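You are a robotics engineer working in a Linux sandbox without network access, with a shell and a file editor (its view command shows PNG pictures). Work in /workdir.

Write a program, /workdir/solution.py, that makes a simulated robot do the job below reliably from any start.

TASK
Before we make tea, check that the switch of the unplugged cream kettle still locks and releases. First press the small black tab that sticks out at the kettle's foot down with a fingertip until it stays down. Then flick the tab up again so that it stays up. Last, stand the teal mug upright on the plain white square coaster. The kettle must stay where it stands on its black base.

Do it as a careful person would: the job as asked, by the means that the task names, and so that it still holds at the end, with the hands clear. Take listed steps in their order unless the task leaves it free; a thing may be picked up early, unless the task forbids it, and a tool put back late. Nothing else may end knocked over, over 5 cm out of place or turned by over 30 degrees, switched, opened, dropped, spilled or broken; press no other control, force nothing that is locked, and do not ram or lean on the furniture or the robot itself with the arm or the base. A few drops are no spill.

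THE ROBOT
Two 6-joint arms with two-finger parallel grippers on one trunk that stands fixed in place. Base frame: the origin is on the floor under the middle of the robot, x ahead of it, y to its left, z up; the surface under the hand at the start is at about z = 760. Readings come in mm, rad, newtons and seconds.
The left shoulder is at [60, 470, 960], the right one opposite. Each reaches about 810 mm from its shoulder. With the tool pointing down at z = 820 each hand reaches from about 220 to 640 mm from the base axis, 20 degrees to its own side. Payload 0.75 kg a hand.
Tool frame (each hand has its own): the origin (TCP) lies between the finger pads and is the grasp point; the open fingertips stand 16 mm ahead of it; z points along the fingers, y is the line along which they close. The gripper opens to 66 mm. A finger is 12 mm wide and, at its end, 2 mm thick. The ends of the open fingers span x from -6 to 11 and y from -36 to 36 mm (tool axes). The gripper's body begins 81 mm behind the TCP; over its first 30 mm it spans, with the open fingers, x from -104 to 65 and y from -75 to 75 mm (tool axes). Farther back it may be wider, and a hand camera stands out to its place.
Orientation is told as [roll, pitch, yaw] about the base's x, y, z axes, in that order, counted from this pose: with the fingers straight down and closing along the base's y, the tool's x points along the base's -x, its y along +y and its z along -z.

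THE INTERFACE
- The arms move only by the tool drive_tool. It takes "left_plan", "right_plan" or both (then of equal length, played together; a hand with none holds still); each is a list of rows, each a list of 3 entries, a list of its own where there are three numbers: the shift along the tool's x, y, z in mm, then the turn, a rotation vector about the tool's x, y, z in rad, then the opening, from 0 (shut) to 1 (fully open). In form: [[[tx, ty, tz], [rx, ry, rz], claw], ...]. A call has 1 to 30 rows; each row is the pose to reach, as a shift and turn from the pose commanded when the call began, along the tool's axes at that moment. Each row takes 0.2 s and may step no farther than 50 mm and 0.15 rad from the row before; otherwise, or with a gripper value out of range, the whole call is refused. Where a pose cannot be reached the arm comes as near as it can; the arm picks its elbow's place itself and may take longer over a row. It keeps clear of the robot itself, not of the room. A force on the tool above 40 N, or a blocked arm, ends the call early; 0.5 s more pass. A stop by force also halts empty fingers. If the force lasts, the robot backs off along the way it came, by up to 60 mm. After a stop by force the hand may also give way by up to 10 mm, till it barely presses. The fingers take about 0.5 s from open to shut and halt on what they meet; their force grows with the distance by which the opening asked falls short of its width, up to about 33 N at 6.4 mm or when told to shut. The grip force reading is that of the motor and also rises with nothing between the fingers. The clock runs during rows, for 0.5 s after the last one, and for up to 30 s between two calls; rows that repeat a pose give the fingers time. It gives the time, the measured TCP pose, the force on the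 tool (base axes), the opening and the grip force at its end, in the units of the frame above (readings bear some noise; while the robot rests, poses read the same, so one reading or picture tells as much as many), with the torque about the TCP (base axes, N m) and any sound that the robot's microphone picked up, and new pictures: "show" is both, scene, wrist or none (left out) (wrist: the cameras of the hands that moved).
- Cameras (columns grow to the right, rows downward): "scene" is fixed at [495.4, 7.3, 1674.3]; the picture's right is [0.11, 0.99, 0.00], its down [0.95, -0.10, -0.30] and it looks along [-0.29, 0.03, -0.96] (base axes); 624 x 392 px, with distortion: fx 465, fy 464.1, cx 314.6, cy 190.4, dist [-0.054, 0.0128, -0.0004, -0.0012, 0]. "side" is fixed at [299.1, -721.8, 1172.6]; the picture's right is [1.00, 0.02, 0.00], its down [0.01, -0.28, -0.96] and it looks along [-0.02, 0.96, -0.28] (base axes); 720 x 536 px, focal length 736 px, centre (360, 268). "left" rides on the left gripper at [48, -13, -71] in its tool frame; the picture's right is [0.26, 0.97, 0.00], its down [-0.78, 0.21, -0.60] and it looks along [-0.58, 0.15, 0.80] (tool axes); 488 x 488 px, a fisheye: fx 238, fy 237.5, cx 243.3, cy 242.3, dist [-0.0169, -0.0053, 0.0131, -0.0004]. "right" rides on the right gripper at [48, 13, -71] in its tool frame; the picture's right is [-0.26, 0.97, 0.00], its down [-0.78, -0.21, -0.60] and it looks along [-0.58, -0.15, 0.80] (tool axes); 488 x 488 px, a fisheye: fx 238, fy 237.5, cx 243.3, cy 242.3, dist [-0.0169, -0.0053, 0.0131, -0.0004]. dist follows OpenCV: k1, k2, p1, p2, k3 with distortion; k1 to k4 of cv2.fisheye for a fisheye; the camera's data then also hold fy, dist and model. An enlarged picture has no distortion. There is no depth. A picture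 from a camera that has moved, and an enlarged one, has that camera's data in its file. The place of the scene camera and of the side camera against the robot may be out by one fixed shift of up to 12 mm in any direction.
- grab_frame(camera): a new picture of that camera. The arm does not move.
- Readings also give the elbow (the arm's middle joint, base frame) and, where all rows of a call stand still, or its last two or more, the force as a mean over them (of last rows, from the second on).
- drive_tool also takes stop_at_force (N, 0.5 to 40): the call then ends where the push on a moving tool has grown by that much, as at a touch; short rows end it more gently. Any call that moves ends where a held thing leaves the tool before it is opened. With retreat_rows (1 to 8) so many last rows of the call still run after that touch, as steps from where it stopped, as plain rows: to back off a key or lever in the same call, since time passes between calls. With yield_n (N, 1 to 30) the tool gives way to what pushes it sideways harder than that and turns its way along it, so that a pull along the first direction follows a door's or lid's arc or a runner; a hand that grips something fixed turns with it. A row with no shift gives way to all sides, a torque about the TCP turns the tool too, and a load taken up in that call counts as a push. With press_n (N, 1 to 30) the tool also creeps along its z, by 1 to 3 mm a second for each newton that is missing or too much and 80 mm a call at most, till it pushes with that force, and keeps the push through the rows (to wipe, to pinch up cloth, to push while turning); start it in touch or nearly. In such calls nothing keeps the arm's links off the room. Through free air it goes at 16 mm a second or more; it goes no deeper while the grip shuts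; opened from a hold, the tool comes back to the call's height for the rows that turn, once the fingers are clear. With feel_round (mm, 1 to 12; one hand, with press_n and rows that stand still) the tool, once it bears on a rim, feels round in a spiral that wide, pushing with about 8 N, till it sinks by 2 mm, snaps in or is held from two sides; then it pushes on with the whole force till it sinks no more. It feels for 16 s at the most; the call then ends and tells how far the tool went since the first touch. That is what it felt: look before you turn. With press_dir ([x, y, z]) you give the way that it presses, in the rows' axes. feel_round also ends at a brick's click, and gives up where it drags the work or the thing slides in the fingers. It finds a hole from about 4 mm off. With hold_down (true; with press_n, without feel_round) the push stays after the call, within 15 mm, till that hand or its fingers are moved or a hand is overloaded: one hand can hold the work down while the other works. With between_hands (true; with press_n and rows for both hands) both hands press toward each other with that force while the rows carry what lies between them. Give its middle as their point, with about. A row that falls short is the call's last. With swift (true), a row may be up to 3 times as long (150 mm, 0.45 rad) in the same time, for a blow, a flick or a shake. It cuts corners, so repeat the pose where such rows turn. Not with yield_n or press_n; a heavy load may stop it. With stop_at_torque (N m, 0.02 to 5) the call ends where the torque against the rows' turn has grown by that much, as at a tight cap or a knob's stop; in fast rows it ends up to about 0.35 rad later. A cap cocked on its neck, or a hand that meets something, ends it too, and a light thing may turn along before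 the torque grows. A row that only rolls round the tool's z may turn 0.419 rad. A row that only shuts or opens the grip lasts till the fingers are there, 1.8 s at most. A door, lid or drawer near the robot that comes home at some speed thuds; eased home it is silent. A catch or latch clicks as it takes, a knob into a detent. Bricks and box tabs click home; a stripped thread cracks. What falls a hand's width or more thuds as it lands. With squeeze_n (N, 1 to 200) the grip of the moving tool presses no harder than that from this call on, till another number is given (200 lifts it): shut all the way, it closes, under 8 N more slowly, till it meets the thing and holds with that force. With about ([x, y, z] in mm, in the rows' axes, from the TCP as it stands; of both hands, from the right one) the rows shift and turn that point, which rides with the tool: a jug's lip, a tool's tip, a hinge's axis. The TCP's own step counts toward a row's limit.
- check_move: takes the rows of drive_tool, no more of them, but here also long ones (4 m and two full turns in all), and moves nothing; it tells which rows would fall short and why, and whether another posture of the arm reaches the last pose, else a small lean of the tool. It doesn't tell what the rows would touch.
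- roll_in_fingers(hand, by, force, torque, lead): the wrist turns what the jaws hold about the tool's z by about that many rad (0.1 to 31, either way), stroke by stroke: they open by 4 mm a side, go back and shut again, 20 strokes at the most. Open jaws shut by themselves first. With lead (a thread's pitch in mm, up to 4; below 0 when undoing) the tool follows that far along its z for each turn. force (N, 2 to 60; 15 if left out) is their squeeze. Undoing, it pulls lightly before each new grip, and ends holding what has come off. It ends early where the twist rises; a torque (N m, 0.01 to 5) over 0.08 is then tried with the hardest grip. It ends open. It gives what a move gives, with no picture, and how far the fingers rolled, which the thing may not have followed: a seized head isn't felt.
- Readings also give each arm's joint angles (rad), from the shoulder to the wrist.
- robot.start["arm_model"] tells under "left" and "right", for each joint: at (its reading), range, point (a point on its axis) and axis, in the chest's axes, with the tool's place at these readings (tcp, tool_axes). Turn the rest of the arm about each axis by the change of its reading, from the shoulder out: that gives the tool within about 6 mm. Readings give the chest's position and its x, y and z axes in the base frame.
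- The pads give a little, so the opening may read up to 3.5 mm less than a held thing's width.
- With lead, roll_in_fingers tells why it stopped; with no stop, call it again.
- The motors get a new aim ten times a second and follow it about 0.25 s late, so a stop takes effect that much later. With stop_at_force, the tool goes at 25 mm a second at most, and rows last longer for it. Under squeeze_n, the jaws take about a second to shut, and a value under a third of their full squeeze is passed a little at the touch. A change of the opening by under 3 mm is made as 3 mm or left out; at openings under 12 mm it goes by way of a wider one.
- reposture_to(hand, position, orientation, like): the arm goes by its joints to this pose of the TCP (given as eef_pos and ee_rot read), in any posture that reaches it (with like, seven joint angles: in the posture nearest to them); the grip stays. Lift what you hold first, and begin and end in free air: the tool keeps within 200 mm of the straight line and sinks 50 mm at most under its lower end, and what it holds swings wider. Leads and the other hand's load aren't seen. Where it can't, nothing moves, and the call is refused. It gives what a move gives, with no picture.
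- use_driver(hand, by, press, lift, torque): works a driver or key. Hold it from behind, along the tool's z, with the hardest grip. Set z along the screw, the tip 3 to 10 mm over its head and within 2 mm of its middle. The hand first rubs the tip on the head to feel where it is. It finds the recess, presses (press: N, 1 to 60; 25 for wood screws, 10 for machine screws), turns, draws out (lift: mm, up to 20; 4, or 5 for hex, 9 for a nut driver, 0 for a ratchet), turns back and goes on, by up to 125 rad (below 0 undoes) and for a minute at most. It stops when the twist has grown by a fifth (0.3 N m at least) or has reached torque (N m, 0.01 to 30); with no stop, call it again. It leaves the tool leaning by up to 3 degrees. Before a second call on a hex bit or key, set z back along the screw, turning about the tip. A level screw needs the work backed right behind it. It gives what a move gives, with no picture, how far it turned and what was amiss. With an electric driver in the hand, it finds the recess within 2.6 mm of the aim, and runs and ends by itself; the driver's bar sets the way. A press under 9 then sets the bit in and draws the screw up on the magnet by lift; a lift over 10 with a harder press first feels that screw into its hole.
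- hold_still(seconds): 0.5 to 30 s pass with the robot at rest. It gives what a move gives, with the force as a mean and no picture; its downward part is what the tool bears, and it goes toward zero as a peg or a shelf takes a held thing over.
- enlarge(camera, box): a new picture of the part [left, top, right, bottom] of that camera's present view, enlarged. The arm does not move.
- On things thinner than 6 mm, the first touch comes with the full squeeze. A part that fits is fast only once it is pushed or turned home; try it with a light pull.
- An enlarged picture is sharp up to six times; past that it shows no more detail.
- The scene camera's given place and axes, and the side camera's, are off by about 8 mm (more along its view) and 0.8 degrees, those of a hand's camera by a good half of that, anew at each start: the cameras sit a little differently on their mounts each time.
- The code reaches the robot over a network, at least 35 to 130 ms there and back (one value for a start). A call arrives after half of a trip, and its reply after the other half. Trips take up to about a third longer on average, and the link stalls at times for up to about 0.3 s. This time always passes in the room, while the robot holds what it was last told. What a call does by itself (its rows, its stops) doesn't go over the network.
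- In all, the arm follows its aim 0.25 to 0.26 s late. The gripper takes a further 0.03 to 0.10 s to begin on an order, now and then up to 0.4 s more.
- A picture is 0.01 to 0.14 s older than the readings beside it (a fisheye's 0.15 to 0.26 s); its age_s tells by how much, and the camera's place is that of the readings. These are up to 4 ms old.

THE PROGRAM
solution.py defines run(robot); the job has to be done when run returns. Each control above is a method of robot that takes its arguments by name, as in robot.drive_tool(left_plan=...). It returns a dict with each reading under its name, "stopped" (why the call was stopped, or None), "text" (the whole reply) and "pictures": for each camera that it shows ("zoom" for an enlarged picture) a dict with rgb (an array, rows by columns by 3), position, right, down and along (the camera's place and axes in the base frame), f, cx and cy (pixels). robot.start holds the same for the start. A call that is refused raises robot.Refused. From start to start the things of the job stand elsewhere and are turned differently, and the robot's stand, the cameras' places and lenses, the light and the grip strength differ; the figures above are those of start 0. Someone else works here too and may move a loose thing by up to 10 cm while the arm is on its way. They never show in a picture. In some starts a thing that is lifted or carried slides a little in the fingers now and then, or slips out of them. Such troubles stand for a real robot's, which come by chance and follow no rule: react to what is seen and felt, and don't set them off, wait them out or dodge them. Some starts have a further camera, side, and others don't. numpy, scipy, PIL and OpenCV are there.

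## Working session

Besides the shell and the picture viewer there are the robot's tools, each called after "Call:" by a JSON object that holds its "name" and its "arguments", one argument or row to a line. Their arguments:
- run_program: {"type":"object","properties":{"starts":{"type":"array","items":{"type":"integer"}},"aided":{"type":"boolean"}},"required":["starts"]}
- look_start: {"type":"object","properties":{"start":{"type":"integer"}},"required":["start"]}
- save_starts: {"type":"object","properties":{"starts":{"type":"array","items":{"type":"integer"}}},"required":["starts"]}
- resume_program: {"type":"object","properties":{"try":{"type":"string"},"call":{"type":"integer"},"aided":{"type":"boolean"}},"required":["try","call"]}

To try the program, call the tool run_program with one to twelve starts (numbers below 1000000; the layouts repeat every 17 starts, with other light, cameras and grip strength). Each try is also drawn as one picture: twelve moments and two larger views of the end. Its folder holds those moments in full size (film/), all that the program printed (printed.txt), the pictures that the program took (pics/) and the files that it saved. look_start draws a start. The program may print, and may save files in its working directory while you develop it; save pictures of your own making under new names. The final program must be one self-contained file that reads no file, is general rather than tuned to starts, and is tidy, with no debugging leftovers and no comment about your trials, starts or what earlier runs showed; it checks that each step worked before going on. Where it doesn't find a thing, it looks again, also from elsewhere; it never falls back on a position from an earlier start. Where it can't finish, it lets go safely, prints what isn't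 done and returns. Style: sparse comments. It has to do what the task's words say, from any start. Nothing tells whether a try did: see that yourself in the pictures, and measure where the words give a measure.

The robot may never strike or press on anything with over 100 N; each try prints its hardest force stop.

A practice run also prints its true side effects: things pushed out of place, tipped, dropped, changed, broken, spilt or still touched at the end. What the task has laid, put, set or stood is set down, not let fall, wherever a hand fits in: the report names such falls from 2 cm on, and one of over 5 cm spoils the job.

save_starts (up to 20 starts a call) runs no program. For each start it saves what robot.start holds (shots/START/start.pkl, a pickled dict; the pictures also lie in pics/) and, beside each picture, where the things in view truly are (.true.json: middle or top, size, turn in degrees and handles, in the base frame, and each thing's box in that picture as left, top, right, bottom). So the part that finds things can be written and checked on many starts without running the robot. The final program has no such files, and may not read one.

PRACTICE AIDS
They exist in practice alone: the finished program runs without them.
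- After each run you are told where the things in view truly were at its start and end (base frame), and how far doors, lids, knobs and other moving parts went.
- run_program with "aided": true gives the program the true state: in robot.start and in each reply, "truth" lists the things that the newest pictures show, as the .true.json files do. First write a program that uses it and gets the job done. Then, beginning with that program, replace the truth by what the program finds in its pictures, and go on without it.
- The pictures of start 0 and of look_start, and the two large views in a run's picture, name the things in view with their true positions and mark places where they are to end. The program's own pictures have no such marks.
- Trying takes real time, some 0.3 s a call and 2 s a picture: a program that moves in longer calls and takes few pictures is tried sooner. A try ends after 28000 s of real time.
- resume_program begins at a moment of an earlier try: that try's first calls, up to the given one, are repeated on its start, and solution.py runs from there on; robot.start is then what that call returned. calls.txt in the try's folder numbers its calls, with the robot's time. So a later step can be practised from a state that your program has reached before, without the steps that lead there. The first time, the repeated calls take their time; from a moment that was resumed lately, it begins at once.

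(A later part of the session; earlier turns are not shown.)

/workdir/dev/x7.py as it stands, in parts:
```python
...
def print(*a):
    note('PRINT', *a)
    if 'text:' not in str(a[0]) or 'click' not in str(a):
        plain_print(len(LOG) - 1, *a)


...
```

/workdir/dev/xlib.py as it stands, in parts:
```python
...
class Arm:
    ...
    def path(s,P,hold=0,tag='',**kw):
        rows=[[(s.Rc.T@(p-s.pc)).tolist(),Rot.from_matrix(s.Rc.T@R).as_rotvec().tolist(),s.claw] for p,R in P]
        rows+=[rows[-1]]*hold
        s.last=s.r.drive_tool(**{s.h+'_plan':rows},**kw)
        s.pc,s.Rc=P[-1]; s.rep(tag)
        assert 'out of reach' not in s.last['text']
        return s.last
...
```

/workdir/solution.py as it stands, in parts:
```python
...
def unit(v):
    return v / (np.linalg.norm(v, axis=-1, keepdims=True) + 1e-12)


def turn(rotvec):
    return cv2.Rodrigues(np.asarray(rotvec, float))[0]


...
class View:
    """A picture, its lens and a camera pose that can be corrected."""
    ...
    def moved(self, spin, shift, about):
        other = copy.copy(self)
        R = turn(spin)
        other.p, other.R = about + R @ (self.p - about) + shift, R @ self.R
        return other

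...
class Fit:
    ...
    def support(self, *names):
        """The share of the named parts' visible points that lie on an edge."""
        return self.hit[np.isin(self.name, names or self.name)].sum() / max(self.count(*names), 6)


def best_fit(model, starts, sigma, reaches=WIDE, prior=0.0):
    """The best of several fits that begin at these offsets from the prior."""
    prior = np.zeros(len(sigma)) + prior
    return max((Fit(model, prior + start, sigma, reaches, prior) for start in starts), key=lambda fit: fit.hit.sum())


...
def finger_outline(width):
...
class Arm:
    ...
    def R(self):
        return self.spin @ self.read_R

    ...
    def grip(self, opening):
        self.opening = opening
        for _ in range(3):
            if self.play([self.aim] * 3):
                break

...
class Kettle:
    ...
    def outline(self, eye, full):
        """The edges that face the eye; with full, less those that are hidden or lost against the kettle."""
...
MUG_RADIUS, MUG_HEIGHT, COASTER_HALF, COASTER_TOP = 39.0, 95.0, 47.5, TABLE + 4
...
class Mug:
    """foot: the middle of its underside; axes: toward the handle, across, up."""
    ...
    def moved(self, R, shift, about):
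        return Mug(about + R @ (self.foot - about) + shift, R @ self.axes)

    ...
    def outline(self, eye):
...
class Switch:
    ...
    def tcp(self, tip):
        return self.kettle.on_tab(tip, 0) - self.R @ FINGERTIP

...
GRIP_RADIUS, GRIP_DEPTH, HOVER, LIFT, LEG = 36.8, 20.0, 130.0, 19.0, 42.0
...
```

View /workdir/runs/024_start503/film.png

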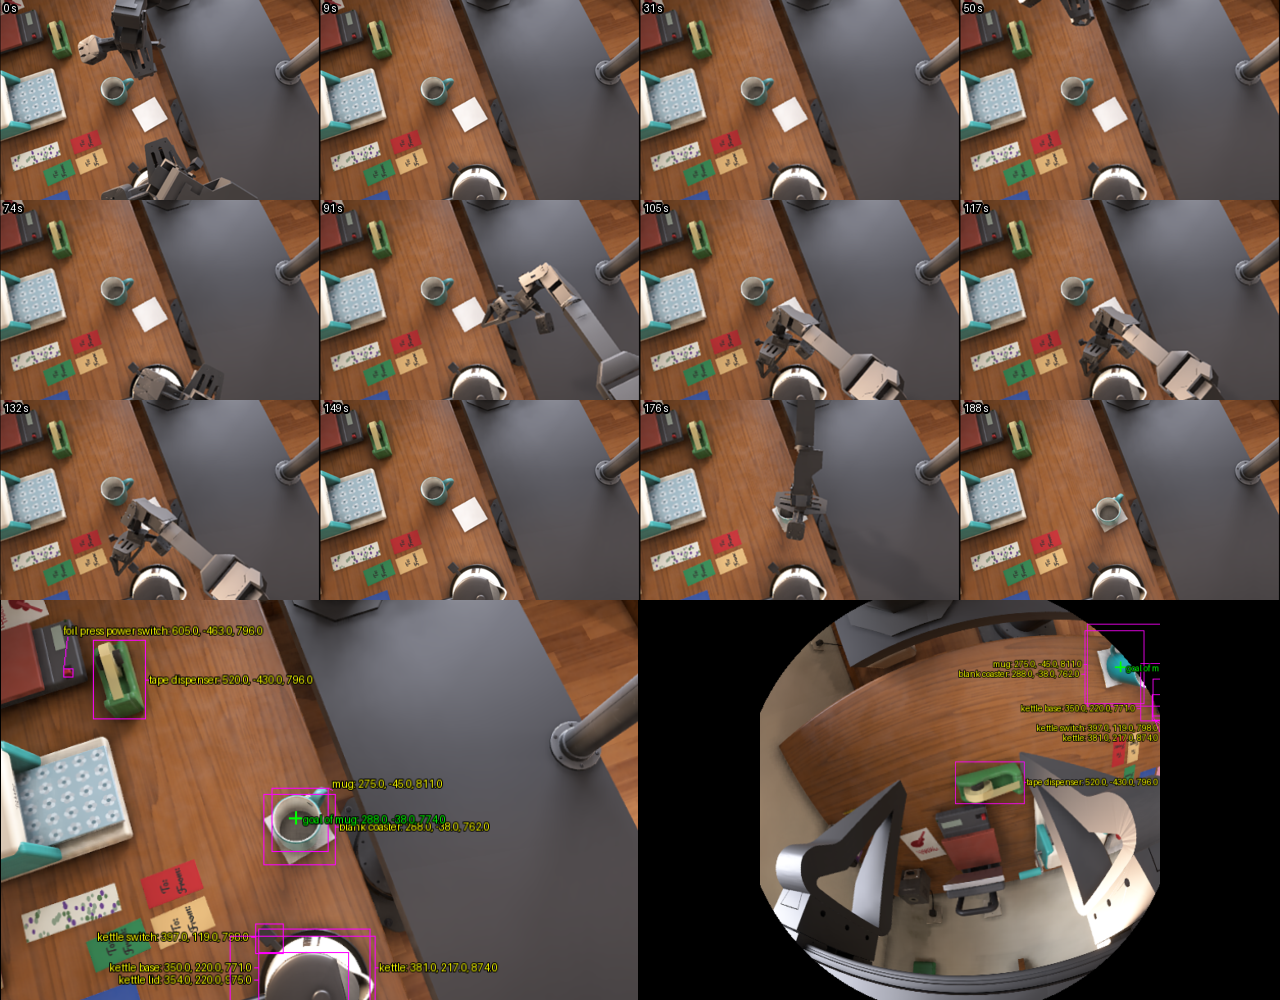

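```bash
cd /workdir && cmp solution.py keep/v4.py && cmp solution.py runs/025_start516/solution.py && echo "same file as tried" && cat runs/02[45]_start5*/printed.txt | sort | uniq -c && python - <<'E'
import numpy as np
d={500:(478,47,28,461,37),501:(270,-20,-35,255,-12),502:(398,1,-125,405,13),503:(275,-45,-147,288,-38),504:(413,-39,-82,409,-23),505:(392,-28,-98,393,-11),506:(329,-201,-109,331,-184),507:(288,-30,-23,270,-26),508:(253,-18,-169,270,-14),509:(354,29,-117,359,42),510:(309,-5,-25,292,1),511:(323,-36,-37,305,-25),512:(358,-39,-2,339,-40),513:(407,-3,-155,422,2),514:(278,-49,60,268,-67),515:(423,-31,-110,426,-13),516:(273,45,7,256,40)}
print({k: round(float(np.hypot(x-17*np.cos(np.radians(a))-cx,y-17*np.sin(np.radians(a))-cy)),1) for k,(x,y,a,cx,cy) in d.items()})
E
cat > /tmp/slip.py <<'E'
# Fits the held mug in each carrying picture, in the hand camera's own frame, and compares it with the first one of that grip.
import sys, json, glob, numpy as np
sys.path.insert(0,'/workdir')
from PIL import Image
from solution import *
def load(p):
    d=json.load(open(p[:-4]+'.json')); d['rgb']=np.array(Image.open(p).convert('RGB')); return d
along=unit(np.array([-0.58,-0.15,0.80])); right=unit(np.array([-0.26,0.97,0.])); right=unit(right-along*(right@along))
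CR=np.array([right,np.cross(along,right),along]).T; CP=np.array([48,13,-71.])
for run in sorted(glob.glob('/workdir/runs/02[45]_start5*')):
    out=[]; prev=None
    for p in sorted(glob.glob(run+'/pics/*_right.png'))[3:]:
        v=View(load(p)); R=v.R@CR.T; tcp=v.p-R@CP
        shut=finger_outline(3.5); w=copy.copy(v); w.p,w.R=CP,CR
        f=best_fit(lambda x,full:(w.moved(x[:3],x[3:],w.p),shut),[np.zeros(6)],[0.008]*3+[4]*3)
        o=finger_outline(66); g=best_fit(lambda x,full:(w.moved(x[:3],x[3:],w.p),o),[np.zeros(6)],[0.008]*3+[4]*3)
        if tcp[2]>900 or g.support()>0.45:
            if prev is not None: out.append('|')
            prev=None; continue
        best=None
        for side in (-1,1):
            m=Mug(tcp+side*GRIP_RADIUS*R[:,1]+2.5*R[:,0]-(MUG_HEIGHT-GRIP_DEPTH)*Z)
            ch=lambda x,m=m:m.moved(turn(m.axes@x[:3]),R@x[3:],tcp)
            fit=best_fit(lambda x,full:(v,ch(x).outline(v.p)),[[a,b,0,0,0,s] for s in (0,8,16) for a,b in ((0,0),(.1,0),(-.1,0),(0,.1),(0,-.1))],[0.07,0.07,0,4,3,10])
            if best is None or fit.hit.sum()>best[0].hit.sum(): best=fit,ch(fit.x)
        fit,m=best
        if fit.support()<0.45: out.append('?'); continue
        prev=m; out.append('%.0f'%(MUG_HEIGHT+(m.foot-tcp)@m.axes[:,2]))
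    print(run[-3:],'grip depth below rim, mm:',' '.join(out),flush=True)
E
timeout 550 python /tmp/slip.py
```

```text
same file as tried
     17 done
{500: 2.8, 501: 2.1, 502: 3.4, 503: 2.6, 504: 1.8, 505: 1.4, 506: 3.7, 507: 3.5, 508: 0.8, 509: 3.5, 510: 2.0, 511: 4.5, 512: 2.6, 513: 2.2, 514: 3.6, 515: 3.5, 516: 2.9}
500 grip depth below rim, mm: ? ? 26 26 26 26 27 26 26 26 26 |
501 grip depth below rim, mm: 27 27 28 28 27 | 26 26 26 26 26 ? ? ? |
502 grip depth below rim, mm: 1 | 24 24 24 23 23 ? ? |
503 grip depth below rim, mm: -4 19 20 19 18 19 19 |
504 grip depth below rim, mm: ? 12 32 ? ? ? ? ? ? |
505 grip depth below rim, mm: -1 21 21 21 21 21 20 18 17 18 18 |
506 grip depth below rim, mm: 22 22 22 22 23 23 23 | ? ? ? ? ? ? ? ? ? ? ? ? ? ? ? ? ? ? ? ? ? ? ? ? ? 23 23 23 23 23 23 ? ? |
507 grip depth below rim, mm: 23 24 23 23 23 23 23 23 |
508 grip depth below rim, mm: ? 27 27 27 27 27 ? ? ? ? ? |
509 grip depth below rim, mm: 22 22 22 ? 22 ? ? ? |
510 grip depth below rim, mm: 2 22 25 24 24 23 23 24 |
511 grip depth below rim, mm: 22 22 22 22 22 | 22 22 22 21 21 23 ? ? |
512 grip depth below rim, mm: ? 32 32 32 31 ? ? |
513 grip depth below rim, mm: 24 24 ? ? ? |
514 grip depth below rim, mm: 30 30 30 30 30 30 30 |
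515 grip depth below rim, mm: -4 | 23 23 22 22 23 ? ? ? 22 |
516 grip depth below rim, mm: 20 20 20 20 20 20 | 20 20 20 20 19 19 19 18 18 18 |
```

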